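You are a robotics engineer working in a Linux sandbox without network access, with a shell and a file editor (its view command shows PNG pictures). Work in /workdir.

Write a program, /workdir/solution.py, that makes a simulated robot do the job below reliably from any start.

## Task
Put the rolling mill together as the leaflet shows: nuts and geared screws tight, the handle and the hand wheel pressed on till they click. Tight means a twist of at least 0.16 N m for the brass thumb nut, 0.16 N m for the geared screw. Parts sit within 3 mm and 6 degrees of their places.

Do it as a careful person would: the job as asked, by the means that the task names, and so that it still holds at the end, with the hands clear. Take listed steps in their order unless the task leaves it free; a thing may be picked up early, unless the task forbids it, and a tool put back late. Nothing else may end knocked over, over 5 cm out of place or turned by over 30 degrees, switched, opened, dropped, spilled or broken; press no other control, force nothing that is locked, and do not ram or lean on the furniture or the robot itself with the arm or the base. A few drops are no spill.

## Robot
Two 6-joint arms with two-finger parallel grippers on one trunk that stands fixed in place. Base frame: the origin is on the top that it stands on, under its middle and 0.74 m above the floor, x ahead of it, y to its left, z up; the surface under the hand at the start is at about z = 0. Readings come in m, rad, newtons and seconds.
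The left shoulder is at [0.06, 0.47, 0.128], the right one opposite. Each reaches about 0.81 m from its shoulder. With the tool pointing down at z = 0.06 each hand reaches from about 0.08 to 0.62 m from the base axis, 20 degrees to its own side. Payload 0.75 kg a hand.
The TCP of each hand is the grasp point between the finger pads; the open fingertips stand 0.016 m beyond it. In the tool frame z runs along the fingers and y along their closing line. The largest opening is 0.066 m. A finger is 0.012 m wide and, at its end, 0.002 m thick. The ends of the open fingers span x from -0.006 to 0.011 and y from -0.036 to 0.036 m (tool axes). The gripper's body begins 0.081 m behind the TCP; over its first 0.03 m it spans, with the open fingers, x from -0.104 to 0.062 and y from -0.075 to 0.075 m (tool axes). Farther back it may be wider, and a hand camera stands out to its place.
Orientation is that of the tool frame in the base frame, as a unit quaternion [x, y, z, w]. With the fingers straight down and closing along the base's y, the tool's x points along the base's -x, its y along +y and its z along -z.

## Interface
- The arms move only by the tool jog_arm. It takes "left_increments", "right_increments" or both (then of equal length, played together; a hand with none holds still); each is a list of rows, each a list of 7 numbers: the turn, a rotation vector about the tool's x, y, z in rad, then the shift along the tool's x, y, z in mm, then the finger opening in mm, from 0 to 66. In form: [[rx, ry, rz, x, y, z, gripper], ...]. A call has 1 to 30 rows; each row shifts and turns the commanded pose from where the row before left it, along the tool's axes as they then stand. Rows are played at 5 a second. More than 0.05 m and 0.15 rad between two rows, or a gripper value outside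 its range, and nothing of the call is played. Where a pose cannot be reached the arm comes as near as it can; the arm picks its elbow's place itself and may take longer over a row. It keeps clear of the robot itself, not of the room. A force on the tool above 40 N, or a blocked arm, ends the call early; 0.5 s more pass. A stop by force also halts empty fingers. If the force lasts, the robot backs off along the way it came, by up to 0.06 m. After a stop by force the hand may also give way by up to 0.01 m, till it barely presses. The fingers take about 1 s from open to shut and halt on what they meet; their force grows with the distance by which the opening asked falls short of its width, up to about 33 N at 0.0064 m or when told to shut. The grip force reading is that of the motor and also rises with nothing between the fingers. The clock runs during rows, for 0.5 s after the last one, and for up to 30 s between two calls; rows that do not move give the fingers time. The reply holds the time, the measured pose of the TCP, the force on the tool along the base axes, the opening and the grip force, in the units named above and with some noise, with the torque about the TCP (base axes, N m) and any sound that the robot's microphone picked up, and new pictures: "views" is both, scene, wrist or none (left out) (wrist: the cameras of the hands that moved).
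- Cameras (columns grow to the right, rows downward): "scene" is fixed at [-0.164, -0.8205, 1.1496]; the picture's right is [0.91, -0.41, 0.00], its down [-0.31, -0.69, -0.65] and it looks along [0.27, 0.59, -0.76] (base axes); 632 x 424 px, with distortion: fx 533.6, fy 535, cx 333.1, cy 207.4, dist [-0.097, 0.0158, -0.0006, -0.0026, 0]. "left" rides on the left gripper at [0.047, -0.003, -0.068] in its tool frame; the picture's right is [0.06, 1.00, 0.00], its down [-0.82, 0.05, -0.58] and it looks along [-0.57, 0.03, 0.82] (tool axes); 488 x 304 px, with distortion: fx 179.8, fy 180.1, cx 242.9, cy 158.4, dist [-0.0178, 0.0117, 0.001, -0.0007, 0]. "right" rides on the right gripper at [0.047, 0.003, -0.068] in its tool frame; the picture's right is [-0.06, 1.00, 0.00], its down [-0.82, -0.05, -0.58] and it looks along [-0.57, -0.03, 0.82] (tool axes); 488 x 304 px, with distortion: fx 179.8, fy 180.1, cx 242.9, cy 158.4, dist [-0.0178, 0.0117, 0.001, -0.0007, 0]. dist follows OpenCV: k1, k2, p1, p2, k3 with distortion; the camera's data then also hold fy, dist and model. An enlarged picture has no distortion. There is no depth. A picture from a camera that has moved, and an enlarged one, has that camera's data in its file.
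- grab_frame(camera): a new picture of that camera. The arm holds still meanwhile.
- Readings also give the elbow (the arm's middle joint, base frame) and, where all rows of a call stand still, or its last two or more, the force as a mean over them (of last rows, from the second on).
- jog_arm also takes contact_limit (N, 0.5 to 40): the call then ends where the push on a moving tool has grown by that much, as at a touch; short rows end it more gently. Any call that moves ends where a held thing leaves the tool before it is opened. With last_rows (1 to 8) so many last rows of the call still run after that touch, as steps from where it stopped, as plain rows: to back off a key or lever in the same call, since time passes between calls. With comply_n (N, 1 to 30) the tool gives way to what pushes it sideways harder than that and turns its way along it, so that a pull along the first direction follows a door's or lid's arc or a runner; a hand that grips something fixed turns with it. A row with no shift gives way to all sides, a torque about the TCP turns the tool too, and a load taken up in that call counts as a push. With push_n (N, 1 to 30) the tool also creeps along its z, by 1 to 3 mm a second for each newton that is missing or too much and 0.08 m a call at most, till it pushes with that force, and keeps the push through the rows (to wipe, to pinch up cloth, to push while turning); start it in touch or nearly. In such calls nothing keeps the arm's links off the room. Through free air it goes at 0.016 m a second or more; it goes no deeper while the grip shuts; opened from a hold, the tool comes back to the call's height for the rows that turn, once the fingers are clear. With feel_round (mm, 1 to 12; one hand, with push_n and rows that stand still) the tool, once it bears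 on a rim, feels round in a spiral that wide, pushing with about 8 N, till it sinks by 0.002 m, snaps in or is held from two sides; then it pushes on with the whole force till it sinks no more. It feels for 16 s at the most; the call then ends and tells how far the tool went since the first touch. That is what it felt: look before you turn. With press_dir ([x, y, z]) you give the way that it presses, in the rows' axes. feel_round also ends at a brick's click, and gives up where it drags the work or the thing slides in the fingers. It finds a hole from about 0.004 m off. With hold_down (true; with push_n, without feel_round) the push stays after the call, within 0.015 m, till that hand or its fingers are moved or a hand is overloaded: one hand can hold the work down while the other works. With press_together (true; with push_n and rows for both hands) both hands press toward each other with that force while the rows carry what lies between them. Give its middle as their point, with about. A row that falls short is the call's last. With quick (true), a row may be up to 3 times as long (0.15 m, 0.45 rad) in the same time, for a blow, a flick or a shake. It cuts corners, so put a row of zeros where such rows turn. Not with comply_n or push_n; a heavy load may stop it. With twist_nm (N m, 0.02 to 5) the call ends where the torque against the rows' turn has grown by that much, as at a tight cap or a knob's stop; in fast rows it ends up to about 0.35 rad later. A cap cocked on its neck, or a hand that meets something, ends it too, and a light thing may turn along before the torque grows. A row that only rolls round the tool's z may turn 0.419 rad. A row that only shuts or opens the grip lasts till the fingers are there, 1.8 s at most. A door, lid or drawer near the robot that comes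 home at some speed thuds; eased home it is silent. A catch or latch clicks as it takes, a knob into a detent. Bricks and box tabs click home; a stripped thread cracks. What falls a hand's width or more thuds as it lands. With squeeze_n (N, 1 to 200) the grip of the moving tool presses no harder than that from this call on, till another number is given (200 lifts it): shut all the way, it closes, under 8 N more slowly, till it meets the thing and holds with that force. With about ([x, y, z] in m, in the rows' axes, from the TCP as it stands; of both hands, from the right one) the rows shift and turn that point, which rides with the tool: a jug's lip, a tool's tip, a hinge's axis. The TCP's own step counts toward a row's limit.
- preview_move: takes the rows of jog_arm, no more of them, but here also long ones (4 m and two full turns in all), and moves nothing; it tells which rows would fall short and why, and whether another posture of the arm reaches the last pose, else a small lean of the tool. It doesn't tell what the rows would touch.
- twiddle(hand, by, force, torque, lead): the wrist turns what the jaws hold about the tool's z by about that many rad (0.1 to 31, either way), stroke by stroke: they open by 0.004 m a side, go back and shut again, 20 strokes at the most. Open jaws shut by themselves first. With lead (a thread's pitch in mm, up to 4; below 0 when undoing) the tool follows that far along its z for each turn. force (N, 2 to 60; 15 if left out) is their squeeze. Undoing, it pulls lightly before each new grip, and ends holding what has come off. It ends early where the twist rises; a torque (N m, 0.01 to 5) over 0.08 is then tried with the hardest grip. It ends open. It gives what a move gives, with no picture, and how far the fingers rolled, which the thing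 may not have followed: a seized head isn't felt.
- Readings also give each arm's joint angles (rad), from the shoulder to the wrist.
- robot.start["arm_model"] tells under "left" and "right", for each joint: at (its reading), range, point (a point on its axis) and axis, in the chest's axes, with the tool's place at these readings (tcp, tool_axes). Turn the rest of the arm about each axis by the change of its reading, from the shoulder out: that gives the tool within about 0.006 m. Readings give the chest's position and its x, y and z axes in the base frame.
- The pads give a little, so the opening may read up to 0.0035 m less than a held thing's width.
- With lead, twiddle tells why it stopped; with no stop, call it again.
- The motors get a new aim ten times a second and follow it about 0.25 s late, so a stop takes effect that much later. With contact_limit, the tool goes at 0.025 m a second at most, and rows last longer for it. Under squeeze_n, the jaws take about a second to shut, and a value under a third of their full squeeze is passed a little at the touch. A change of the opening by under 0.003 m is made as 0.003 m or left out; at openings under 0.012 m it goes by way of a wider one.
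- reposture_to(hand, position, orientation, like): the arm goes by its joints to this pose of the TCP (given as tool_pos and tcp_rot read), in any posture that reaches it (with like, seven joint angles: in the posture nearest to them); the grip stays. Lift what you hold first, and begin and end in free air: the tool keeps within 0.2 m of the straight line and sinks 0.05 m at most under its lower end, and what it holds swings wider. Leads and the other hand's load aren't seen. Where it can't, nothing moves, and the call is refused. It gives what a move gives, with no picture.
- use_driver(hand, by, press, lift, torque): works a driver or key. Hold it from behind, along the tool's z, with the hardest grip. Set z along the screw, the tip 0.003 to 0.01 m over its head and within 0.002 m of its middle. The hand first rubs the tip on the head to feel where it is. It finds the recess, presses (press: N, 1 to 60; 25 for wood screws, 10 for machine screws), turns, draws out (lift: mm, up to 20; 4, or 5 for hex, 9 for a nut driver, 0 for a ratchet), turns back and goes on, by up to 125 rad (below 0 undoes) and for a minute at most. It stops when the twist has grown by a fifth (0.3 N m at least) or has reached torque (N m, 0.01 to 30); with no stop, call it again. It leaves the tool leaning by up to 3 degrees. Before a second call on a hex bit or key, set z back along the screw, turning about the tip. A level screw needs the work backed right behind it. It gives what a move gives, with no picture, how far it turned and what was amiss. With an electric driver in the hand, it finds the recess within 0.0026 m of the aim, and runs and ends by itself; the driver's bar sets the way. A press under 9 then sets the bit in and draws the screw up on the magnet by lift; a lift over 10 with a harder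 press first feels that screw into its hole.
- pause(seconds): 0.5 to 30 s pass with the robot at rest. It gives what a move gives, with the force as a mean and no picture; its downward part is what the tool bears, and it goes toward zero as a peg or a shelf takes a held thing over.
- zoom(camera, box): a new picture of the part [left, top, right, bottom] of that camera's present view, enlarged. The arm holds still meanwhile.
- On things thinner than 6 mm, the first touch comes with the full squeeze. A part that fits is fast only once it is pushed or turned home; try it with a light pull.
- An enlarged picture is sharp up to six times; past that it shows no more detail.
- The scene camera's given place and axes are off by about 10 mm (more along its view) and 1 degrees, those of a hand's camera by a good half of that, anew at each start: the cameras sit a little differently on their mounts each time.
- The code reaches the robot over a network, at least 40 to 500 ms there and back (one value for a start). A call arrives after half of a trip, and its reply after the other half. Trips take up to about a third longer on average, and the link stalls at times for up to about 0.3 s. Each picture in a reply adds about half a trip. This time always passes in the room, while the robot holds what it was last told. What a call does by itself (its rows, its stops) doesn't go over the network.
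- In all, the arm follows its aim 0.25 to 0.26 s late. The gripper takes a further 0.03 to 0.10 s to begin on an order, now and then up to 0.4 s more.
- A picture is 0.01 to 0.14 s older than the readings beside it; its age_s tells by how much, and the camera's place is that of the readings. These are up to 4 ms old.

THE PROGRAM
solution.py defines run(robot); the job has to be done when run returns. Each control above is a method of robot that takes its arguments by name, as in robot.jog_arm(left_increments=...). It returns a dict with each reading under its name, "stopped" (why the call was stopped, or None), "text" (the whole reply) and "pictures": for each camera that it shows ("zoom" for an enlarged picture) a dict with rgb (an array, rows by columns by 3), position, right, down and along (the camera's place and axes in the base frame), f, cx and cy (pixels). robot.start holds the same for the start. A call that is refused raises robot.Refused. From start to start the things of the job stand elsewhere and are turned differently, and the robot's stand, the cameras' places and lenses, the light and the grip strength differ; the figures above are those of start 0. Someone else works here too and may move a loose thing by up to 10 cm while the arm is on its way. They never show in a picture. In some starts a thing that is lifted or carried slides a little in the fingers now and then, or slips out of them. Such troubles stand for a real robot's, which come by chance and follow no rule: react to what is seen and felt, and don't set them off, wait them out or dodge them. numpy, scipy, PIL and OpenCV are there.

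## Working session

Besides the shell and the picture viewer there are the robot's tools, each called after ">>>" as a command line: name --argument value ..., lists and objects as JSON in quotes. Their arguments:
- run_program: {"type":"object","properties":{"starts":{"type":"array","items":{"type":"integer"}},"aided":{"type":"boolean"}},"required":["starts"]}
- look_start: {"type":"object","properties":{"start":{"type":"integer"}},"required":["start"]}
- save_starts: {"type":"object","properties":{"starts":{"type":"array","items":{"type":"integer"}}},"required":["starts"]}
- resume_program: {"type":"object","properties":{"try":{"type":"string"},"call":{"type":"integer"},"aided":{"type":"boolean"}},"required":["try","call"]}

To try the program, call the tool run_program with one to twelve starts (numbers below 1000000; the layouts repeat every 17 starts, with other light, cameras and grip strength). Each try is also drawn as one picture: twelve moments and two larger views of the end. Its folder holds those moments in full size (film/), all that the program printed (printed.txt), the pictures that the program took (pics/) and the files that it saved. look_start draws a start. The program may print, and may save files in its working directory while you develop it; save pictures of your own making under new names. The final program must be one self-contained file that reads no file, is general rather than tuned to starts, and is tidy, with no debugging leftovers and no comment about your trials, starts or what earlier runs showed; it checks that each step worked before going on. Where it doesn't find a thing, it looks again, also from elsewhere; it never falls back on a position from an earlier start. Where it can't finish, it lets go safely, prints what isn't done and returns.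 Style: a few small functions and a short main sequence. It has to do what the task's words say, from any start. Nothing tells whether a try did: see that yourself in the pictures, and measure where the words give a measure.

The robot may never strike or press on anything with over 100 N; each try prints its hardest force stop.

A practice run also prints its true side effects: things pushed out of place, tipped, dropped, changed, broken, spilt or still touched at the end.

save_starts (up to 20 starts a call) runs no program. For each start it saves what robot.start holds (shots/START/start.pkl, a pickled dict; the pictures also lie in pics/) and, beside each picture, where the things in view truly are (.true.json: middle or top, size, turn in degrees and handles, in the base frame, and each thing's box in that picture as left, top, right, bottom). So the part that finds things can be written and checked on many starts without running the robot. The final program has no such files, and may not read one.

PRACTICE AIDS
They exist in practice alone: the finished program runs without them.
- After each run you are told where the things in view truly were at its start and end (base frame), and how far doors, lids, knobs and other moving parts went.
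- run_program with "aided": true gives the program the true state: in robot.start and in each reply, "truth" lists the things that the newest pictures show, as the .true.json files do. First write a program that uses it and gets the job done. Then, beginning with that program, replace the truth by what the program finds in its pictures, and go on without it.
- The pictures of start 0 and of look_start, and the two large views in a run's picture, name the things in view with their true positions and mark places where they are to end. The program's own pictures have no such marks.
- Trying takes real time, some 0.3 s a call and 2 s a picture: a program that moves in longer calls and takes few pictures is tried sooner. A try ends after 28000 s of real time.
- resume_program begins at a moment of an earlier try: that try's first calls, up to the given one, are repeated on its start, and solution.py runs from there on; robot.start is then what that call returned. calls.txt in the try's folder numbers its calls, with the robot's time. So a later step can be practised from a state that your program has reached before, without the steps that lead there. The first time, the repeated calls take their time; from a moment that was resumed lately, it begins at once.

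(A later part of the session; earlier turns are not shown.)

```bash
cd /workdir/dev; cat head.py geom.py kinem.py shape.py view.py
```

```text
import functools
import itertools

import cv2
import numpy as np
from scipy.spatial import ConvexHull
from scipy.spatial.transform import Rotation

# ---------------------------------------------------------------- poses (4 x 4 matrices, millimetres)

X, Y, Z = np.eye(3)


def pose(at=(0, 0, 0), turn=None):
    T = np.eye(4)
    T[:3, 3] = at
    if turn is not None:
        T[:3, :3] = turn
    return T


def spin(axis, degrees):
    return pose(turn=Rotation.from_rotvec(np.radians(degrees) * np.asarray(axis, float)).as_matrix())


def shift(x=0.0, y=0.0, z=0.0):
    return pose((x, y, z))


def inv(T):
    return pose(-T[:3, :3].T @ T[:3, 3], T[:3, :3].T)


def apply(T, points):
    return np.asarray(points, float) @ T[:3, :3].T + T[:3, 3]


def nudge(step):
    """The pose of a step: a shift, then a rotation vector."""
    return pose(step[:3], cv2.Rodrigues(np.asarray(step[3:], float))[0])


def step_of(T):
    return np.r_[T[:3, 3], Rotation.from_matrix(T[:3, :3]).as_rotvec()]


def unit(v):
    v = np.asarray(v, float)
    return v / (np.linalg.norm(v, axis=-1, keepdims=True) + 1e-12)


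def angle(a, b):
    return np.degrees(np.arccos(np.clip(unit(a) @ unit(b), -1, 1)))


# ---------------------------------------------------------------- the arms' kinematics

UPPER_ARM, FOREARM, HAND = np.array([59.55, 0, 300]), 300.0, 199.8
LOW = np.array([-3.0, -1.7, 0.2, -3.0, -1.8, -2.95])
HIGH = np.array([3.0, 1.2, 2.9, 3.0, 2.15, 2.95])


def turns(axis, angles):
    """Rotation matrices about the y axis (1) or the z axis (2)."""
    R = np.zeros(np.shape(angles) + (3, 3))
    a, b = (axis + 1) % 3, (axis + 2) % 3
    R[..., axis, axis], R[..., a, a], R[..., b, b] = 1, np.cos(angles), np.cos(angles)
    R[..., b, a], R[..., a, b] = np.sin(angles), -np.sin(angles)
    return R


def shoulder(side):
    return np.array([60.0, 470.0 * side, 128.0])


def forward(q, side):
    """Tool poses and elbow places for joint angles; side is 1 for the left arm and -1 for the right."""
    q = np.moveaxis(np.asarray(q, float), -1, 0)
    upper = turns(2, -side * q[0]) @ turns(1, q[1])
    fore = upper @ turns(1, q[2])
    T = np.zeros(q.shape[1:] + (4, 4))
    T[..., :3, :3] = fore @ turns(2, -side * q[3]) @ turns(1, q[4]) @ turns(2, -side * q[5])
    elbow = shoulder(side) + upper @ UPPER_ARM
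    T[..., :3, 3], T[..., 3, 3] = elbow + FOREARM * fore[..., 2] + HAND * T[..., :3, 2], 1
    return T, elbow


def backward(T, side):
    """Joint angles for tool poses (elbow up, wrist bent down), and how far the wrist is from the shoulder."""
    w = T[..., :3, 3] - HAND * T[..., :3, 2] - shoulder(side)
    upper, kink, far = np.linalg.norm(UPPER_ARM), np.arctan2(UPPER_ARM[0], UPPER_ARM[2]), np.linalg.norm(w, axis=-1)
    bend = np.arccos(np.clip((far ** 2 - upper ** 2 - FOREARM ** 2) / (2 * upper * FOREARM), -1, 1))
    heading = np.arctan2(w[..., 1], w[..., 0])
    lean = np.arctan2(np.hypot(w[..., 0], w[..., 1]), w[..., 2]) - np.arctan2(FOREARM * np.sin(bend), upper + FOREARM * np.cos(bend))
    R = np.swapaxes(turns(2, heading) @ turns(1, lean + bend), -1, -2) @ T[..., :3, :3]
    return np.stack([-side * heading, lean - kink, bend + kink, -side * np.arctan2(R[..., 1, 2], R[..., 0, 2]),
                     np.arccos(np.clip(R[..., 2, 2], -1, 1)), -side * np.arctan2(R[..., 2, 1], -R[..., 2, 0])], -1), far


def jacobian(q, side):
    """The tool's step, in its own axes, for each radian of each joint."""
    T = forward(q + 1e-5 * np.vstack([np.zeros(6), np.eye(6)]), side)[0]
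    D = inv(T[0]) @ T[1:]
    return np.c_[D[:, :3, 3], D[:, 2, 1], D[:, 0, 2], D[:, 1, 0]].T / 1e-5


# ---------------------------------------------------------------- shapes and their edges

class Shape:
    """A thing as convex solids, which hide what lies behind them, and the edges that a picture shows."""

    def __init__(self, pitch=1.5):
        self.pitch, self.solids, self.barrels = pitch, [], []
        self.points, self.tangents = np.zeros((0, 3)), np.zeros((0, 3))

    def count(self, length):
        return max(1, int(round(length / self.pitch)))

    def edge(self, points, tangents):
        self.points = np.vstack([self.points, points])
        self.tangents = np.vstack([self.tangents, np.broadcast_to(unit(tangents), points.shape)])

    def path(self, *corners):
        for a, b in zip(np.array(corners[:-1], float), np.array(corners[1:], float)):
            n = self.count(np.linalg.norm(b - a))
            self.edge(a + np.outer((np.arange(n) + 0.5) / n, b - a), b - a)

    def ring(self, centre, radius, axis=2, arc=(0, 360)):
        u, v = np.eye(3)[(axis + 1) % 3], np.eye(3)[(axis + 2) % 3]
        n = self.count(radius * np.radians(arc[1] - arc[0]))
        t = np.radians(arc[0] + (np.arange(n)[:, None] + 0.5) / n * (arc[1] - arc[0]))
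        self.edge(centre + radius * (np.cos(t) * u + np.sin(t) * v), np.cos(t) * v - np.sin(t) * u)

    def box(self, x, y, z, edges=True):
        low, high = np.sort([x, y, z], axis=1).T
        self.solids.append(np.c_[np.vstack([np.eye(3), -np.eye(3)]), np.r_[-high, low]])
        for axis in range(3 if edges else 0):
            for a, b in itertools.product((low, high), repeat=2):
                ends = np.array([low, high], float)
                ends[:, axis - 1], ends[:, axis - 2] = a[axis - 1], b[axis - 2]
                self.path(*ends)

    def rod(self, radius, span, axis=2, at=(0, 0, 0), edges=True):
        w, u, v = np.roll(np.eye(3), -axis, axis=0)
        a, b = (np.array(at) + w * s for s in sorted(span))
        t = np.arange(12)[:, None] * np.pi / 6
        sides = np.cos(t) * u + np.sin(t) * v
        self.solids.append(np.vstack([np.c_[sides, -sides @ a - 0.96 * radius], [*w, -w @ b], [*-w, w @ a]]))
        if edges:
            self.ring(a, radius, axis)
            self.ring(b, radius, axis)
            n = self.count(abs(span[1] - span[0]))
            self.barrels.append((a + np.outer((np.arange(n) + 0.5) / n, b - a), w, radius))

    def hull(self, corners):
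        self.solids.append(np.unique(ConvexHull(corners).equations.round(5), axis=0))

    def skin(self):
        """Points all over the shape's edges and round sides."""
        sides = [line[::2] + a * radius * u for line, w, radius in self.barrels for a in (-1, 1) for u in np.linalg.svd(w[None])[2][1:]]
        points = np.vstack([self.points, *sides])
        return points[np.unique(np.round(points / 3), axis=0, return_index=True)[1]]

    def ball(self):
        """The middle and the radius of a ball round the shape."""
        middle = (self.skin.min(0) + self.skin.max(0)) / 2
        return middle, np.linalg.norm(self.skin - middle, axis=1).max()

    def add(self, other, T):
        """Take in another shape that stands at the pose T."""
        self.solids += [planes @ inv(T) for planes in other.solids]
        self.barrels += [(apply(T, line), T[:3, :3] @ w, r) for line, w, r in other.barrels]
        self.edge(apply(T, other.points), other.tangents @ T[:3, :3].T)
        return self

    def depth(self, points):
        """How far the points lie inside the shape (below zero: outside)."""
        return -np.min([(planes[:, :3] @ points.T + planes[:, 3:]).max(0) for planes in self.solids], axis=0)

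    def gap(self, other, T, most=30.0):
        """About how far another shape, standing at T, is from this one; below zero where they overlap."""
        for a, b, where in ((self, other, T), (other, self, inv(T))):
            if np.linalg.norm(apply(where, b.ball[0]) - a.ball[0]) < a.ball[1] + b.ball[1] + most:
                points = apply(where, b.skin)
                points = points[((points > a.skin.min(0) - most - 2) & (points < a.skin.max(0) + most + 2)).all(1)]
                if len(points):
                    most = min(most, -a.depth(points).max())
        return most

    def hides(self, points, eye):
        """Which of the points the shape hides from the eye."""
        planes = np.vstack(self.solids).astype(np.float32)
        starts = np.cumsum([0] + [len(s) for s in self.solids[:-1]])
        near = points.astype(np.float32) @ planes[:, :3].T + planes[:, 3] + np.float32(0.08)
        fall = near - (planes[:, :3] @ eye + planes[:, 3]).astype(np.float32)
        cross = near / np.where(np.abs(fall) < 1e-6, np.float32(1e-6), fall)
        enter = np.maximum.reduceat(np.where(fall > -1e-6, cross, np.float32(0)), starts, axis=1)
        leave = np.minimum.reduceat(np.where(fall > -1e-6, np.float32(1), cross), starts, axis=1)
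        return (np.maximum(enter, 0) < np.minimum(leave, 1)).any(1)

    def drop_seams(self):
        """Forget the edges along which two solids meet flush."""
        u = unit(np.cross(self.tangents, np.where(np.abs(self.tangents[:, 2:]) > 0.9, X, Z)))
        v = np.cross(self.tangents, u)
        inside = sum(self.depth(self.points + 0.2 * (a * u + b * v)) > 0 for a in (-1, 1) for b in (-1, 1))
        self.points, self.tangents = self.points[inside % 2 == 1], self.tangents[inside % 2 == 1]

    def outline(self, eye):
        """All edge points and their directions, with the outlines of round bodies as seen from the eye."""
        points, tangents = [self.points], [self.tangents]
        for line, w, radius in self.barrels:
            out = eye - line[0] - w * ((eye - line[0]) @ w)
            c = radius / max(np.linalg.norm(out), 1e-6)
            for side in ((-1, 1) if c < 0.9 else ()):
                points.append(line + radius * (c * unit(out) + side * np.sqrt(1 - c * c) * np.cross(w, unit(out))))
                tangents.append(np.tile(w, (len(line), 1)))
        return np.vstack(points), np.vstack(tangents)


# ---------------------------------------------------------------- pictures, and shapes fitted to them

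class View:
    """A picture without distortion. Poses called `seen` lead from a thing's axes to the camera's."""

    def __init__(self, picture, arm=None):
        rgb, self.f = picture['rgb'], float(picture['f'])
        self.centre = np.array([picture['cx'], picture['cy']], float)
        if arm:
            self.arm, self.q, self.width = arm, arm.q, arm.width
        self.rgb, self.size = rgb, np.array(rgb.shape[1::-1])
        self.tone = cv2.GaussianBlur(np.sqrt(rgb.astype(np.float32) + 6) * 16, (0, 0), 0.7)
        self.maps = {}

    def project(self, points):
        return self.centre + self.f * points[..., :2] / np.maximum(points[..., 2:], 1.0)

    @property
    def camera(self):
        return forward(self.q + self.arm.errors[:6], self.arm.side)[0] @ self.arm.mount

    def blockers(self, things):
        """The fingers and these things, as (shape, seen)."""
        back = inv(self.camera)
        return [(finger_shape(self.width, edges=False), inv(self.arm.mount))] + [(thing.kind.shape, back @ thing.pose) for thing in things]

    def shows(self, points, margin=3):
        pixels = self.project(points)
        return (points[..., 2] > 10) & (pixels > margin).all(-1) & (pixels < self.size - 1 - margin).all(-1)

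    def edges(self, shape, seen, others=(), most=600):
        """The shape's edge points that are in sight; others are (shape, seen) of things that may hide it."""
        eye = inv(seen)[:3, 3]
        points, tangents = shape.outline(eye)
        keep = np.flatnonzero(self.shows(apply(seen, points)))
        keep = keep[np.linspace(0, len(keep) - 1, min(len(keep), 2 * most)).astype(int)]
        keep = keep[np.abs((unit(points[keep] - eye) * tangents[keep]).sum(1)) < 0.985]
        for other, where in [(shape, seen), *others]:
            if len(keep) and other.solids:
                keep = keep[~other.hides(apply(inv(where) @ seen, points[keep]), inv(where)[:3, 3])]
        return points[keep], tangents[keep]

    def trace(self, points, tangents, seen):
        """Pixels of edge points, and the normals of the edges in the picture."""
        pixels = self.project(apply(seen, points))
        along = unit(self.project(apply(seen, points + 0.1 * tangents)) - pixels)
        return pixels, along[:, ::-1] * [-1, 1]

    def has_colour(self, kind, seen, others=()):
        """Whether the outline of a thing is filled with the colour of its kind."""
        shape, pixels = kind.shape, self.project(apply(seen, kind.shape.skin))
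        if kind.colour is None or not self.shows(apply(seen, shape.ball[0]), -20):
            return kind.colour is None
        pixels = pixels.min(0) + np.ptp(pixels, axis=0) * (np.indices((16, 16)).reshape(2, -1).T + 0.5) / 16
        rays = unit(np.c_[(pixels - self.centre) / self.f, np.ones(len(pixels))])
        keep = self.shows(2000 * rays) & shape.hides(apply(inv(seen), 2000 * rays), inv(seen)[:3, 3])
        for other, where in others:
            before = rays * (np.linalg.norm(apply(seen, shape.ball[0])) - shape.ball[1] / 2)
            keep &= ~other.hides(apply(inv(where), before), inv(where)[:3, 3])
        if keep.sum() < 20:
            return False
        r, g, b = np.log(self.rgb[tuple(pixels[keep].astype(int).T[::-1])] + 10.0).T
        warm, red = np.percentile(r - b, 60), np.median(r - g)
        light = np.percentile(g, 35) - np.log(np.median(self.rgb[::4, ::4, 1]) + 10.0)
        return {'brass': red < 0.65 and (warm > 0.55 or np.percentile(r, 50) > 5.55), 'red': red > 0.45, 'blue': warm < -0.1,
                'black': warm < 0.35 and light < -0.05, 'steel': warm < 0.42 and light > -0.5}[kind.colour]

    def edge_maps(self, scale, floor=2.0):
        """For each of eight directions, how clearly an edge runs that way near each pixel of a smaller copy."""
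        if scale not in self.maps:
            small = cv2.resize(self.tone, None, fx=1 / scale, fy=1 / scale, interpolation=cv2.INTER_AREA)
            gx, gy = cv2.Sobel(small, -1, 1, 0) / 8, cv2.Sobel(small, -1, 0, 1) / 8
            xx, yy, xy = (gx * gx).sum(2), (gy * gy).sum(2), (gx * gy).sum(2)
            power, way = xx + yy, np.arctan2(2 * xy, xx - yy) / 2
            clear = power / (power + 0.5 * cv2.blur(power, (7, 7)) + 4 * np.median(power) + floor)
            maps = [(clear * np.cos(way - k * np.pi / 8) ** 12).astype(np.float32) for k in range(8)]
            self.maps[scale] = np.array([cv2.GaussianBlur(cv2.dilate(m, np.ones((2, 2))), (0, 0), 0.8) for m in maps])
        return self.maps[scale]

    def slide(self, points, tangents, seen, reach, scale):
        """Slide the edges over the picture by up to `reach` pixels: the best score and the pose that gives it."""
        maps, r = self.edge_maps(scale), int(np.ceil(reach / scale))
        if (scale, r) not in self.maps:
            self.maps[scale, r] = np.pad(maps, ((0, 0), (r, r), (r, r)), constant_values=0.15)
        pixels, normals = self.trace(points, tangents, seen)
        ways = np.round(np.arctan2(normals[:, 1], normals[:, 0]) * 8 / np.pi).astype(int) % 8
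        cells = np.clip(np.round((pixels + 0.5) / scale).astype(int), 0, np.array(maps.shape[:0:-1]) - 1)
        windows = np.lib.stride_tricks.sliding_window_view(self.maps[scale, r], (2 * r + 1, 2 * r + 1), (1, 2))
        score = windows[ways, cells[:, 1], cells[:, 0]].mean(0)
        row, column = np.unravel_index(score.argmax(), score.shape)
        middle = apply(seen, points.mean(0))
        moved = middle + np.array([column - r, row - r, 0]) * scale * middle[2] / self.f
        return score.max(), nudge(np.r_[0, 0, 0, np.cross(unit(middle), unit(moved))]) @ seen

    def crossings(self, pixels, normals, reach):
        """Along each normal: the places of the colour steps within reach, and their strengths."""
        s = np.arange(-reach - 2, reach + 3, dtype=np.float32)
        along = normals[:, ::-1] * [1, -1]
        profile = 0
        for t in (-1.5, 0, 1.5):
            grid = ((pixels + t * along)[:, None] + s[:, None] * normals[:, None]).astype(np.float32)
            profile = profile + cv2.remap(self.tone, grid[..., 0], grid[..., 1], cv2.INTER_LINEAR, borderMode=cv2.BORDER_REPLICATE) / 3
        rise = np.linalg.norm(profile[:, 2:] - profile[:, :-2], axis=2) / 2
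        a, b, c = rise[:, :-2], rise[:, 1:-1], rise[:, 2:]
        floor = 1.0 + 2.0 * np.median(rise)
        strength = np.where((b > a) & (b >= c), b * b / (b * b + floor ** 2 + 0.1 * b.max(1, keepdims=True) ** 2), 0)
        return s[2:-2] + np.clip(0.5 * (a - c) / np.minimum(a - 2 * b + c, -1e-6), -0.5, 0.5), strength

    def fit(self, shape, seen, spread, others=(), reaches=(8, 4, 2.5), prior=None):
        """Pull the shape's edges onto the picture's. `spread` is the covariance of the prior, as a step in the
        shape's axes. Gives the pose, the information that the picture adds and the share of edges that were met."""
        prior, stiff = seen if prior is None else prior, np.linalg.inv(spread)
        for reach in reaches:
            points, tangents = self.edges(shape, seen, others)
            if len(points) < 12:
                return seen, np.zeros((6, 6)), 0.0
            pixels, normals = self.trace(points, tangents, seen)
            places, strength = self.crossings(pixels, normals, int(np.ceil(reach)) + 1)
            for width in np.geomspace(reach * 0.6, max(reach * 0.25, 0.7), 4):
                inside = apply(seen, points)
                gaps = places - ((self.project(inside) - pixels) * normals).sum(1, keepdims=True)
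                votes = strength / (1 + (gaps / width) ** 2) ** 2
                pick = np.arange(len(points)), votes.argmax(1)
                slope = np.c_[normals, -(normals * inside[:, :2]).sum(1) / inside[:, 2]] * self.f / inside[:, 2:] @ seen[:3, :3]
                J = np.c_[slope, np.cross(points, slope)]
                weights = votes[pick] * min(1, 40 / len(points)) / max(0.7, 0.15 * self.f / inside[:, 2].mean()) ** 2
                info = J.T * weights @ J
                seen = seen @ nudge(np.linalg.solve(info + stiff, J.T * weights @ gaps[pick] - stiff @ step_of(inv(prior) @ seen)))
        return seen, info, float(np.mean((strength * (np.abs(gaps) < max(1.2, 0.3 * self.f / inside[:, 2].mean()))).max(1) > 0.35))
```

```bash
cd /workdir/dev; cat parts.py kinds.py arm.py calib.py
```

```text
# ---------------------------------------------------------------- the parts, each in the mill's axes with its foot at z = 0

BOARD = 9.0


def frame_shape():
    s = Shape(2.0)
    s.box((-94.7, 94.7), (-54.7, 54.7), (5.3, 13))
    for a in (-1, 1):
        s.box((a * 39.6, a * 56.4), (-17.4, 17.4), (13, 32.3))
        s.box((a * 39.6, a * 56.4), (17.4, 34.6), (13, 116.5))
        s.box((a * 39.6, a * 56.4), (-17.4, -34.6), (13, 116.5))
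        s.box((a * 8.9, a * 12.4), (-54.6, -29.8), (13, 26.6))
        s.box((-8.9, 8.9), (a * 8.9 - 42.2, a * 12.4 - 42.2), (13, 26.6))
    s.drop_seams()
    for a in (-1, 1):
        s.rod(2.95, (116.5, 145), at=(a * 48, a * 26, 0))
        s.rod(2.9, (116.5, 131), at=(a * 48, -a * 26, 0))
        s.rod(2.6, (13, 25.8), at=(-75, a * 31.2, 0))
    return s


def block_shape(height, groove_below, groove_above):
    s = Shape()
    s.box((-14.6, 14.6), (-16.4, 16.4), (7.6 * groove_below, height - 7.6 * groove_above), edges=False)
    for a in (-1, 1):
        s.box((-14.6, 14.6), (a * 7.6, a * 16.4), (0, height), edges=False)
        half = [(-14.6, 22), (-9.65, 22), (-9.65, 16.4), (9.65, 16.4), (9.65, 22), (14.6, 22)]
        for z, groove, arc in ((0, groove_below, (0, 180)), (height, groove_above, (180, 360))):
            s.path(*[(x, a * y, z) for x, y in [(-14.6, 7.6 * groove), *half, (14.6, 7.6 * groove)]])
            if groove:
                s.path((-14.6, a * 7.6, z), (14.6, a * 7.6, z))
                s.ring(np.array([a * 14.6, 0, z]), 7.6, 0, arc)
        for x, y in half:
            s.path((x, a * y, 0), (x, a * y, height))
        for b in (-1, 1):
            s.box((b * 9.65, b * 14.6), (a * 7.6, a * 22), (0, height), edges=False)
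    return s


def guard_shape():
    s = Shape(2.0)
    s.box((-9.5, -7), (-22, 22), (0, 97))
    s.box((-7, 9.5), (-19.5, 19.5), (94.5, 97))
    for a in (-1, 1):
        s.box((-7, 9.5), (a * 19.5, a * 22), (0, 97))
        s.box((-9.5, 9.5), (a * 22, a * 40), (0, 2))
    s.drop_seams()
    for a in (-1, 1):
        s.ring(np.array([0, a * 31.2, 2]), 3.8)
    return s


def table_shape():
    s = Shape()
    s.box((-8, 8), (-8, 8), (0, 55))
    s.box((-26.8, 26.8), (-22, 22), (55, 59))
    for a in (-1, 1):
        s.box((a * 24, a * 26.8), (-22, 22), (59, 66))
    s.drop_seams()
    return s


def bridge_shape():
    s = Shape(2.0)
    s.box((-62, 62), (-37, 37), (0, 9.7))
    s.rod(8.05, (9.7, 31.7))
    s.rod(5, (31.7, 40.6))
    for a in (-1, 1):
        for y, radius in ((-26, 3.45), (0, 5.3), (26, 3.45)):
            s.ring(np.array([a * 48, y, 9.7]), radius)
    return s


def round_shape(*rods, hole=0.0, cog=None, pitch=1.0):
    """Rods (radius, from, to) along z, with a hole through them; cog is (teeth, root, tip, from, to)."""
    s = Shape(pitch)
    for radius, *span in rods:
        s.rod(radius, span)
    if cog:
        teeth, root, tip, *span = cog
        s.rod(root, span, edges=False)
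        t = (np.arange(teeth)[:, None] + [-0.38, -0.13, 0.13, 0.38]).ravel() * 2 * np.pi / teeth
        r = np.tile([root, tip, tip, root], teeth)
        for level in span:
            corners = np.c_[r * np.cos(t), r * np.sin(t), np.full(len(t), level)]
            s.path(*corners, corners[0])
    for level in (s.points[:, 2].min(), s.points[:, 2].max()) if hole else ():
        s.ring(Z * level, hole)
    return s


def roller_shape(*ends):
    return round_shape((16.6, -76.7, -65.6), (7, -65.6, -32), (16, -32, 32), *ends, pitch=1.5)


def handle_shape():
    s = round_shape((8.5, 0, 25.5))
    s.ring(np.zeros(3), 4.2)
    for a in (-1, 1):
        s.rod(5.9, (a * 6, a * 35.8), 0, at=(0, 0, 19))
    return s


def board_shape(*boxes):
    s = Shape(3.0)
    s.box((-135, 135), (-135, 135), (0, BOARD))
    for x, y, top in boxes:
        s.box(x, y, (BOARD, top))
    return s


def leaflet_shape():
    s, up = Shape(4.0), np.array([0.497, 0, 0.868])
    s.hull([up * h + [x, y, 2] for h in (0, 320) for x in (0, 5) for y in (-212, 212)])
    s.box((5, 170), (-212, 212), (0, 4), edges=False)
    for line in ([(-212, 320), (-212, 0), (212, 0), (212, 320), (-212, 320)], [(-207, 95), (207, 95)],
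                 *[[(y, 8), (y, 92)] for y in (-67, 69, 135.5)]):
        s.path(*[up * h + [0, y, 2] for y, h in line])
    return s


def robot_shape():
    """The trunk and the feet of both arms."""
    s = Shape(6.0)
    s.rod(56, (0, 45))
    s.rod(32, (45, 260))
    for y in (-470, 470):
        s.rod(106, (0, 20), at=(60, y, 0))
        s.rod(68, (20, 175), at=(60, y, 0))
    return s


@functools.lru_cache(None)
def finger_shape(opening, edges=True):
    """Both fingers in the tool's axes, with the edges that the hand's camera sees against the background."""
    s = Shape(1.0)
    for a in (-1, 1):
        def corner(h, near, outer):
            y = opening / 2 + (1.64 + 0.451 * min(h, 50) if outer else 0.1 * h - 0.08)
            return np.array([9.0 + 0.2 * h if near else -0.93 - 0.356 * h, a * y, 16 - h])
        s.hull([corner(h, near, outer) for h in (0, 50, 66) for near in (0, 1) for outer in (0, 1)])
        if edges:
            s.path(corner(34, 0, 0), corner(0, 0, 0), corner(0, 1, 0))
            s.path(corner(0, 1, 1), corner(30, 1, 1))
    return s


@functools.lru_cache(None)
def hand_shape(opening):
    """The whole hand in the tool's axes, for keeping it clear of things."""
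    s = Shape(3.0)
    s.solids = finger_shape(opening, edges=False).solids
    for a in (-1, 1):
        s.box((-25, 25), (a * (opening / 2 + 6), a * (opening / 2 + 25)), (-81, -50))
        for x, y in itertools.product(((-1, -0.356), (9, 0.2)), ((0, 0.1), (1.7, 0.451))):
            s.path(*[(x[0] + x[1] * h, a * (opening / 2 + y[0] + y[1] * min(h, 50)), 16 - h) for h in (-1.5, 50, 66)])
    s.pitch = 7.0
    s.box((-25, 25), (-75, 75), (-111, -81))
    s.box((-104, -25), (-22, 22), (-140, -92))
    s.box((35, 62), (-13, 13), (-111, -55))
    s.box((-32, 32), (-38, 38), (-230, -111))
    return s


# ---------------------------------------------------------------- the kinds of things

class Kind:
    """`turn` is the turn about z, in degrees, that leaves it looking the same (0: any), `downs` are the directions
    in which it may rest on a top, the usual one first, and `rough` is its look from afar."""

    def __init__(self, name, shape, colour, turn, downs=(-Z,), count=1, rough=None, flips=False):
        self.name, self.shape, self.colour, self.turn, self.count = name, shape, colour, turn, count
        self.look, self.rough, self.cog, self.flips = shape, rough or shape, rough is not None, flips
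        self.rests = [self.grounded(pose(turn=Rotation.align_vectors([-Z], [down])[0].as_matrix())) for down in downs]

    def grounded(self, T):
        """The pose, shifted so that the thing stands on z = 0 with its middle over the origin."""
        return shift(*-apply(T, self.shape.ball[0])[:2], -apply(T, self.shape.points)[:, 2].min()) @ T

    def headings(self, rest, step):
        """The turns about the vertical that look different in this rest."""
        upright, level = abs(rest[2, 2]) > 0.999, abs(rest[2, 2]) < 0.01
        return np.arange(0, (self.turn or step) if upright else 180 if level and self.flips else 360, step)


class Thing:
    def __init__(self, kind, where):
        self.kind, self.pose, self.seat = kind, where, None
        self.share = self.evidence = 0.0

    @property
    def middle(self):
        return apply(self.pose, self.kind.shape.ball[0])


FRAME = Kind('frame', frame_shape(), 'blue', 360)
ROBOT = Kind('robot', robot_shape(), 'black', 360)
LEAFLET = Kind('leaflet', leaflet_shape(), None, 360)
SHORT = Kind('short bearing', block_shape(22, False, True), 'brass', 180, (-Z, X, Y, Z), 2)
TALL = Kind('tall bearing', block_shape(35, True, True), 'brass', 180, (-Z, X, Y), 2, flips=True)
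BLACK = Kind('pressure block', block_shape(18, True, False), 'black', 180, (-Z, X, Y, Z), 2)
PLAIN = Kind('plain roller', roller_shape((7, 32, 70), (4.9, 70, 88.5)), 'steel', 0, (X,))
GROOVED = Kind('grooved roller', roller_shape((7, 32, 64)), 'steel', 0, (X,))
TABLE = Kind('feed table', table_shape(), 'steel', 180, (-Z, (0, 0.97, -0.25), (0.95, 0, -0.32), Z))
GUARD = Kind('gear guard', guard_shape(), 'brass', 360, (-Z, X, -X))
BRIDGE = Kind('bridge', bridge_shape(), 'red', 180)
WASHER = Kind('washer', round_shape((9, 0, 2), hole=3.9), 'steel', 0, count=2, flips=True)
NUT = Kind('thumb nut', round_shape((8, 0, 3), (10.8, 3, 14), hole=3.1), 'brass', 0, (-Z, X, Z), 2)
SCREW = Kind('geared screw', round_shape((4.8, 0, 20), (7.6, 20, 41), cog=(24, 21.2, 23.5, 41, 52)), 'black', 0,
             (-Z, (0.91, 0, -0.42), Z), 2, rough=round_shape((4.8, 0, 20), (7.6, 20, 41), (22.4, 41, 52)))
GEAR = Kind('brass gear', round_shape((8.6, 11, 19), (3.9, 19, 29), cog=(24, 21.2, 23.5, 0, 11)), 'brass', 0,
            (-Z, (0.7, 0, 0.72)), rough=round_shape((22.4, 0, 11), (8.6, 11, 19), (3.9, 19, 29)))
HANDLE = Kind('handle', handle_shape(), 'black', 180, (Y, -Z, Z))
WHEEL = Kind('hand wheel', round_shape((9.6, 0, 10.3), (28.5, 10.3, 21.6), hole=5.2), 'black', 0, (X, Z, (0.48, 0, -0.88)))
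PARTS = (SHORT, PLAIN, TALL, GROOVED, BLACK, TABLE, GUARD, BRIDGE, WASHER, NUT, SCREW, GEAR, HANDLE, WHEEL)

ROLLER_BOARD = Kind('roller board', board_shape(*[((x + a * 7, x + a * 14.2), (y - 5.7, y + 5.7), 32) for x in (39, 101)
                                                  for y in (-48, 48) for a in (-1, 1)]), None, 360)
PARTS_BOARD = Kind('parts board', board_shape(
    ((-124.8, -49.8), (11.6, 19), 16.8), ((-88.5, -81.5), (-38.2, -31.2), 17), ((-14, 14), (-15, 110.4), 30.6),
    ((76, 101), (-100.7, -75.5), 23), ((-111.5, -61.3), (-107.7, -102.3), 16.5), ((-111.5, -61.3), (-90, -84.6), 16.5)), None, 360)

# where the boards' holders may carry a part
HOLDERS = [(ROLLER_BOARD, PLAIN, shift(39, 0, 32) @ spin(X, 90)), (ROLLER_BOARD, GROOVED, shift(101, 0, 32) @ spin(X, 90)),
           (PARTS_BOARD, WASHER, shift(-108.4, 15.3, 16.8)), (PARTS_BOARD, WASHER, shift(-66.2, 15.3, 16.8)),
           (PARTS_BOARD, SCREW, shift(0, 7.2, 11.5)), (PARTS_BOARD, SCREW, shift(0, 88.4, 11.5)),
           (PARTS_BOARD, WHEEL, shift(-86.4, -80.2, 37.3) @ spin(X, 90))]
for board in (ROLLER_BOARD, PARTS_BOARD):
    board.look = board.rough = Shape().add(board.shape, np.eye(4))
    for holder, part, place in HOLDERS:
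        if holder is board and part is not SCREW:
            board.rough.add(part.rough, place)


# ---------------------------------------------------------------- moving an arm

MOUNTS = {1: nudge(np.r_[47, -3, -68, np.radians([-28.05, -26.41, 83.61])]),
          -1: nudge(np.r_[47, 3, -68, np.radians([-26.82, -28.51, 90.24])])}
DOWN = pose(turn=np.diag([-1.0, 1.0, -1.0]))
STRETCH, OPEN = 597.0, 66.0


class Arm:
    """One arm. `q` are the joint readings; `errors` are its joint offsets and the step that its camera is off by."""

    def __init__(self, robot, name):
        self.robot, self.name, self.side = robot, name, 1 if name == 'left' else -1
        self.errors, self.opening, self.held = np.zeros(12), OPEN, None
        self.band, self.slack = np.array([2.5, 6, 6, 4, 6, 5]) / 1000, np.zeros(6)
        self.note(robot.start)

    def note(self, reply):
        """Take in the readings of a reply; the tool's pose is read more finely than the joints are."""
        get = lambda key: np.array(reply[f'{self.name}_{key}'], float)
        q = get('joint angles')[[0, 1, 3, 4, 5, 6]]
        read = pose(1000 * get('tool_pos'), Rotation.from_quat(get('tcp_rot')).as_matrix())
        weight = np.array([12, 12, 12, 1500, 1500, 1500.0])
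        J = weight[:, None] * jacobian(q, self.side)
        self.q = q + np.linalg.solve(J.T @ J + 1000 ** 2 * np.eye(6), J.T @ (weight * step_of(inv(forward(q, self.side)[0]) @ read)))
        self.force, self.width, self.reply = get('ft_force'), 1000 * float(get('grip_width')), reply
        return reply

    @property
    def tool(self):
        return forward(self.q + self.errors[:6], self.side)[0]

    @property
    def mount(self):
        return MOUNTS[self.side] @ nudge(self.errors[6:])

    @property
    def camera(self):
        return self.tool @ self.mount

    def joints(self, T):
        return backward(T, self.side)[0] - self.errors[:6]

    def reaches(self, T):
        """Whether the arm can take these poses, clear of its limits and without leaning far out backwards."""
        q, far = backward(T, self.side)
        q = q - self.errors[:6]
        behind = -300 * np.sin(q[..., 1])
        return ((q > LOW) & (q < HIGH)).all(-1) & (far < STRETCH) & (q[..., 4] > 0.25) & (np.abs(q[..., 0]) < 2.0) & \
            (np.abs(q[..., 3]) < 2.0) & (behind * np.sin(q[..., 0]) * self.side < 115) & (behind < 200)

    def eased(self, T):
        """The pose, leaned about the tool point in the arm's own plane as little as it takes to reach it."""
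        across = np.cross(Z, unit((T[:3, 3] - shoulder(self.side)) * [1, 1, 0]))
        leans = np.array(sorted(np.arange(-60, 61, 3), key=abs))
        poses = np.tile(T, (len(leans), 1, 1))
        poses[:, :3, :3] = Rotation.from_rotvec(np.outer(np.radians(leans), across)).as_matrix() @ T[:3, :3]
        return poses[self.reaches(poses).argmax()]

    def aim(self, q):
        """The command under which the soft joints rest at q, with their sag and their friction."""
        out = np.hypot(*(forward(q * [1, 1, 1, 0, 0, 0], self.side)[0] @ [0, 0, -HAND, 1])[:2] - shoulder(self.side)[:2])
        return forward(q + self.slack - np.array([0, 4.2e-5 * out, 0.005, 0, 0, 0]), self.side)[0]

    def rows(self, path):
        rows, last, aim = [], self.q, self.aim(self.q)
        for q in path:
            self.slack = np.clip(self.slack + 10 * (q - last), -self.band, self.band)
            step = step_of(inv(aim) @ self.aim(q))
            parts = int(max(np.linalg.norm(step[:3]) / 48, np.linalg.norm(step[3:]) / 0.145)) + 1
            for k in range(parts):
                back = nudge(step * k / parts)[:3, :3].T
                rows.append([*step[3:] / parts, *back @ step[:3] / parts])
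            last, aim = q, self.aim(q)
        return rows

    def jog(self, rows, **options):
        """Play rows of turns and shifts; gives the reason of a stop, or None."""
        rows = [[float(v) for v in row] + [float(self.opening)] for row in rows]
        for first in range(0, len(rows), 30):
            if self.note(self.robot.jog_arm(**{self.name + '_increments': rows[first:first + 30]}, **options))['stopped']:
                return self.reply['stopped']
        return None

    def follow(self, path, rest=0, **options):
        return self.jog(self.rows(path) + [np.zeros(6)] * rest, **options)

    def line(self, goal, pace=25.0, start=None):
        """Joint angles, row by row, along a straight line that begins and ends gently."""
        start = self.tool if start is None else start
        turn = Rotation.from_matrix(start[:3, :3].T @ goal[:3, :3]).as_rotvec()
        n = int(max(np.linalg.norm(goal[:3, 3] - start[:3, 3]) / pace, np.linalg.norm(turn) / 0.1) * 1.4) + 2
        return self.joints(np.array([pose(start[:3, 3] + s * (goal[:3, 3] - start[:3, 3]), start[:3, :3] @ cv2.Rodrigues(s * turn)[0])
                                     for s in gently(n)]))

    def sweep(self, start, goal, pace=40.0):
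        """Joint angles, row by row, with all joints turning evenly."""
        a, b = self.joints(start), self.joints(goal)
        n = int(max(np.abs((b - a)[:3]).max() * 450 / pace, np.abs(b - a).max() / 0.2, angle_between(start, goal) / 7.5) * 1.2) + 3
        return a + np.outer(gently(n), b - a)

    def grip(self, opening, rest=1, **options):
        self.opening = opening
        return self.jog([np.zeros(6)] * rest, **options)

    def zoom(self, box):
        """An enlarged picture of at least the box (left, top, right, bottom) in the camera's pixels."""
        half = np.clip(max(box[2] - box[0], (box[3] - box[1]) * 488 / 304) / 2, 41, 243) * np.array([1, 304 / 488])
        middle = np.clip([(box[0] + box[2]) / 2, (box[1] + box[3]) / 2], half, [488, 304] - half)
        reply = self.robot.zoom(camera=self.name, box=[int(round(v)) for v in (*middle - half, *middle + half)])
        return View(reply['pictures']['zoom'], self)

    def zoom_on(self, points, margin=8):
        """An enlarged picture that holds these points, given in the camera's axes."""
        pixels = np.clip([243, 158] + 180 * points[:, :2] / np.maximum(points[:, 2:], 20), 0, [488, 304])
        return self.zoom([*pixels.min(0) - margin, *pixels.max(0) + margin])

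    def fingers(self):
        """The fingers as a thing that may hide others from the camera."""
        return finger_shape(self.width, edges=False), inv(self.mount)


def gently(n):
    """n shares of a way, the last being 1, with small steps at both ends."""
    steps = np.minimum(np.minimum(np.arange(n) + 0.7, np.arange(n)[::-1] + 0.4), 2.5)
    return np.cumsum(steps) / steps.sum()


def angle_between(A, B):
    return np.degrees(np.linalg.norm(step_of(inv(A) @ B)[3:]))


# ---------------------------------------------------------------- calibration on the fingers and on the mill's frame

def spread(mm, degrees):
    """The covariance of a step; each argument is one number or three."""
    return np.diag(np.r_[np.broadcast_to(mm, 3), np.radians(np.broadcast_to(degrees, 3))] ** 2.0)


def carry(covariance, T):
    """The covariance of a step that is given in other axes, which stand at T in the present ones."""
    A = np.zeros((6, 6))
    A[:3, :3] = A[3:, 3:] = T[:3, :3]
    A[:3, 3:] = np.cross(T[:3, 3], T[:3, :3], axis=0)
    return A @ covariance @ A.T


class Calibration:
    """A Kalman filter over both arms' errors and the frame's place (x, y, heading)."""

    def __init__(self, arms):
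        self.arms, self.state = arms, np.zeros(27)
        arm = np.r_[np.radians([1.5, 0.8, 0.8, 3, 2, 3.5]), 5, 5, 9, np.radians([0.6, 0.6, 0.6])]
        self.covariance = np.diag(np.r_[arm, arm, 100, 100, 1] ** 2)

    def block(self, arm):
        return slice(0, 12) if arm.side == 1 else slice(12, 24)

    @property
    def frame(self):
        return shift(*self.state[24:26]) @ spin(Z, np.degrees(self.state[26]))

    def predict(self, arm, state, on_frame):
        """How the camera would see the frame, or else the hand."""
        errors = state[self.block(arm)]
        seen = inv(MOUNTS[arm.side] @ nudge(errors[6:]))
        if on_frame:
            seen = seen @ inv(forward(arm.q + errors[:6], arm.side)[0]) @ shift(*state[24:26]) @ spin(Z, np.degrees(state[26]))
        return seen

    def slope(self, arm, state, on_frame):
        back = inv(self.predict(arm, state, on_frame))
        D = np.array([back @ self.predict(arm, state + 1e-5 * e, on_frame) for e in np.eye(27)])
        return np.c_[D[:, :3, 3], D[:, 2, 1], D[:, 0, 2], D[:, 1, 0]].T / 1e-5

    def expect(self, arm, on_frame):
        """The pose in which the camera should see it, and the covariance of that."""
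        seen, H = self.predict(arm, self.state, on_frame), self.slope(arm, self.state, on_frame)
        return seen, H @ self.covariance @ H.T + self.noise(seen, on_frame)

    def noise(self, seen, on_frame):
        return carry(spread(0.5, 0.12) if on_frame else spread(0.1, 0.03), inv(seen))

    def learn(self, arm, seen, info, on_frame):
        noise = np.linalg.inv(2 * info + 1e-6 * np.eye(6)) + self.noise(seen, on_frame)
        state = self.state
        for _ in range(3):
            H = self.slope(arm, state, on_frame)
            gain = self.covariance @ H.T @ np.linalg.inv(H @ self.covariance @ H.T + noise)
            state = self.state + gain @ (step_of(inv(self.predict(arm, state, on_frame)) @ seen) + H @ (state - self.state))
        self.state, self.covariance = state, self.covariance - gain @ H @ self.covariance
        for each in self.arms:
            each.errors = state[self.block(each)]


def match(view, shape, poses, reach, others=(), scale=None):
    """Slide the shape over the picture from each of the poses; (score, pose) for each, the best first."""
    found = []
    for seen in poses:
        points, tangents = view.edges(shape, seen, others, most=80)
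        if len(points) >= 12:
            scale = scale or max(1, int(np.ptp(view.project(apply(seen, points)), axis=0).max() / 55))
            found.append(view.slide(points, tangents, seen, reach, scale))
    return sorted(found, key=lambda each: -each[0])


def calibrate_camera(calibration, arm):
    """Find where the camera sits from pictures of the fingers at two openings."""
    for opening in (OPEN, 30.0):
        arm.grip(opening, rest=2)
        view, fingers = arm.zoom([124, 76, 364, 226]), finger_shape(arm.width)
        fingers.solids = []
        seen, covariance = calibration.expect(arm, False)
        poses = [shift(z=z) @ seen for z in range(-24, 25, 3)] if opening == OPEN else [seen]
        fits = [view.fit(fingers, start, covariance, reaches=(12, 8, 4, 2.5), prior=seen)
                for _, start in match(view, fingers, poses, 90 if opening == OPEN else 6, scale=3)[:4]]
        seen, info, share = max(fits, key=lambda fit: fit[2])
        if share > 0.5:
            calibration.learn(arm, seen, info, False)
    arm.opening = OPEN


def look_poses(arm, point, distance, headings=range(-180, 180, 15), slopes=(0, 15, 30, 45), row=75):
    """Reachable tool poses from which the point shows above the fingers, the view leaning by one of the slopes."""
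    ray = arm.mount[:3, :3] @ unit([0, (row - 158) / 180, 1])
    hand = spin(Y, np.degrees(np.arctan2(-ray[0], ray[2]))) @ pose(-arm.mount[:3, 3] - distance * ray)
    poses = np.array([pose(point) @ spin(Z, heading) @ spin(Y, -slope) @ DOWN @ hand for slope in slopes for heading in headings])
    return poses[arm.reaches(poses)]
```

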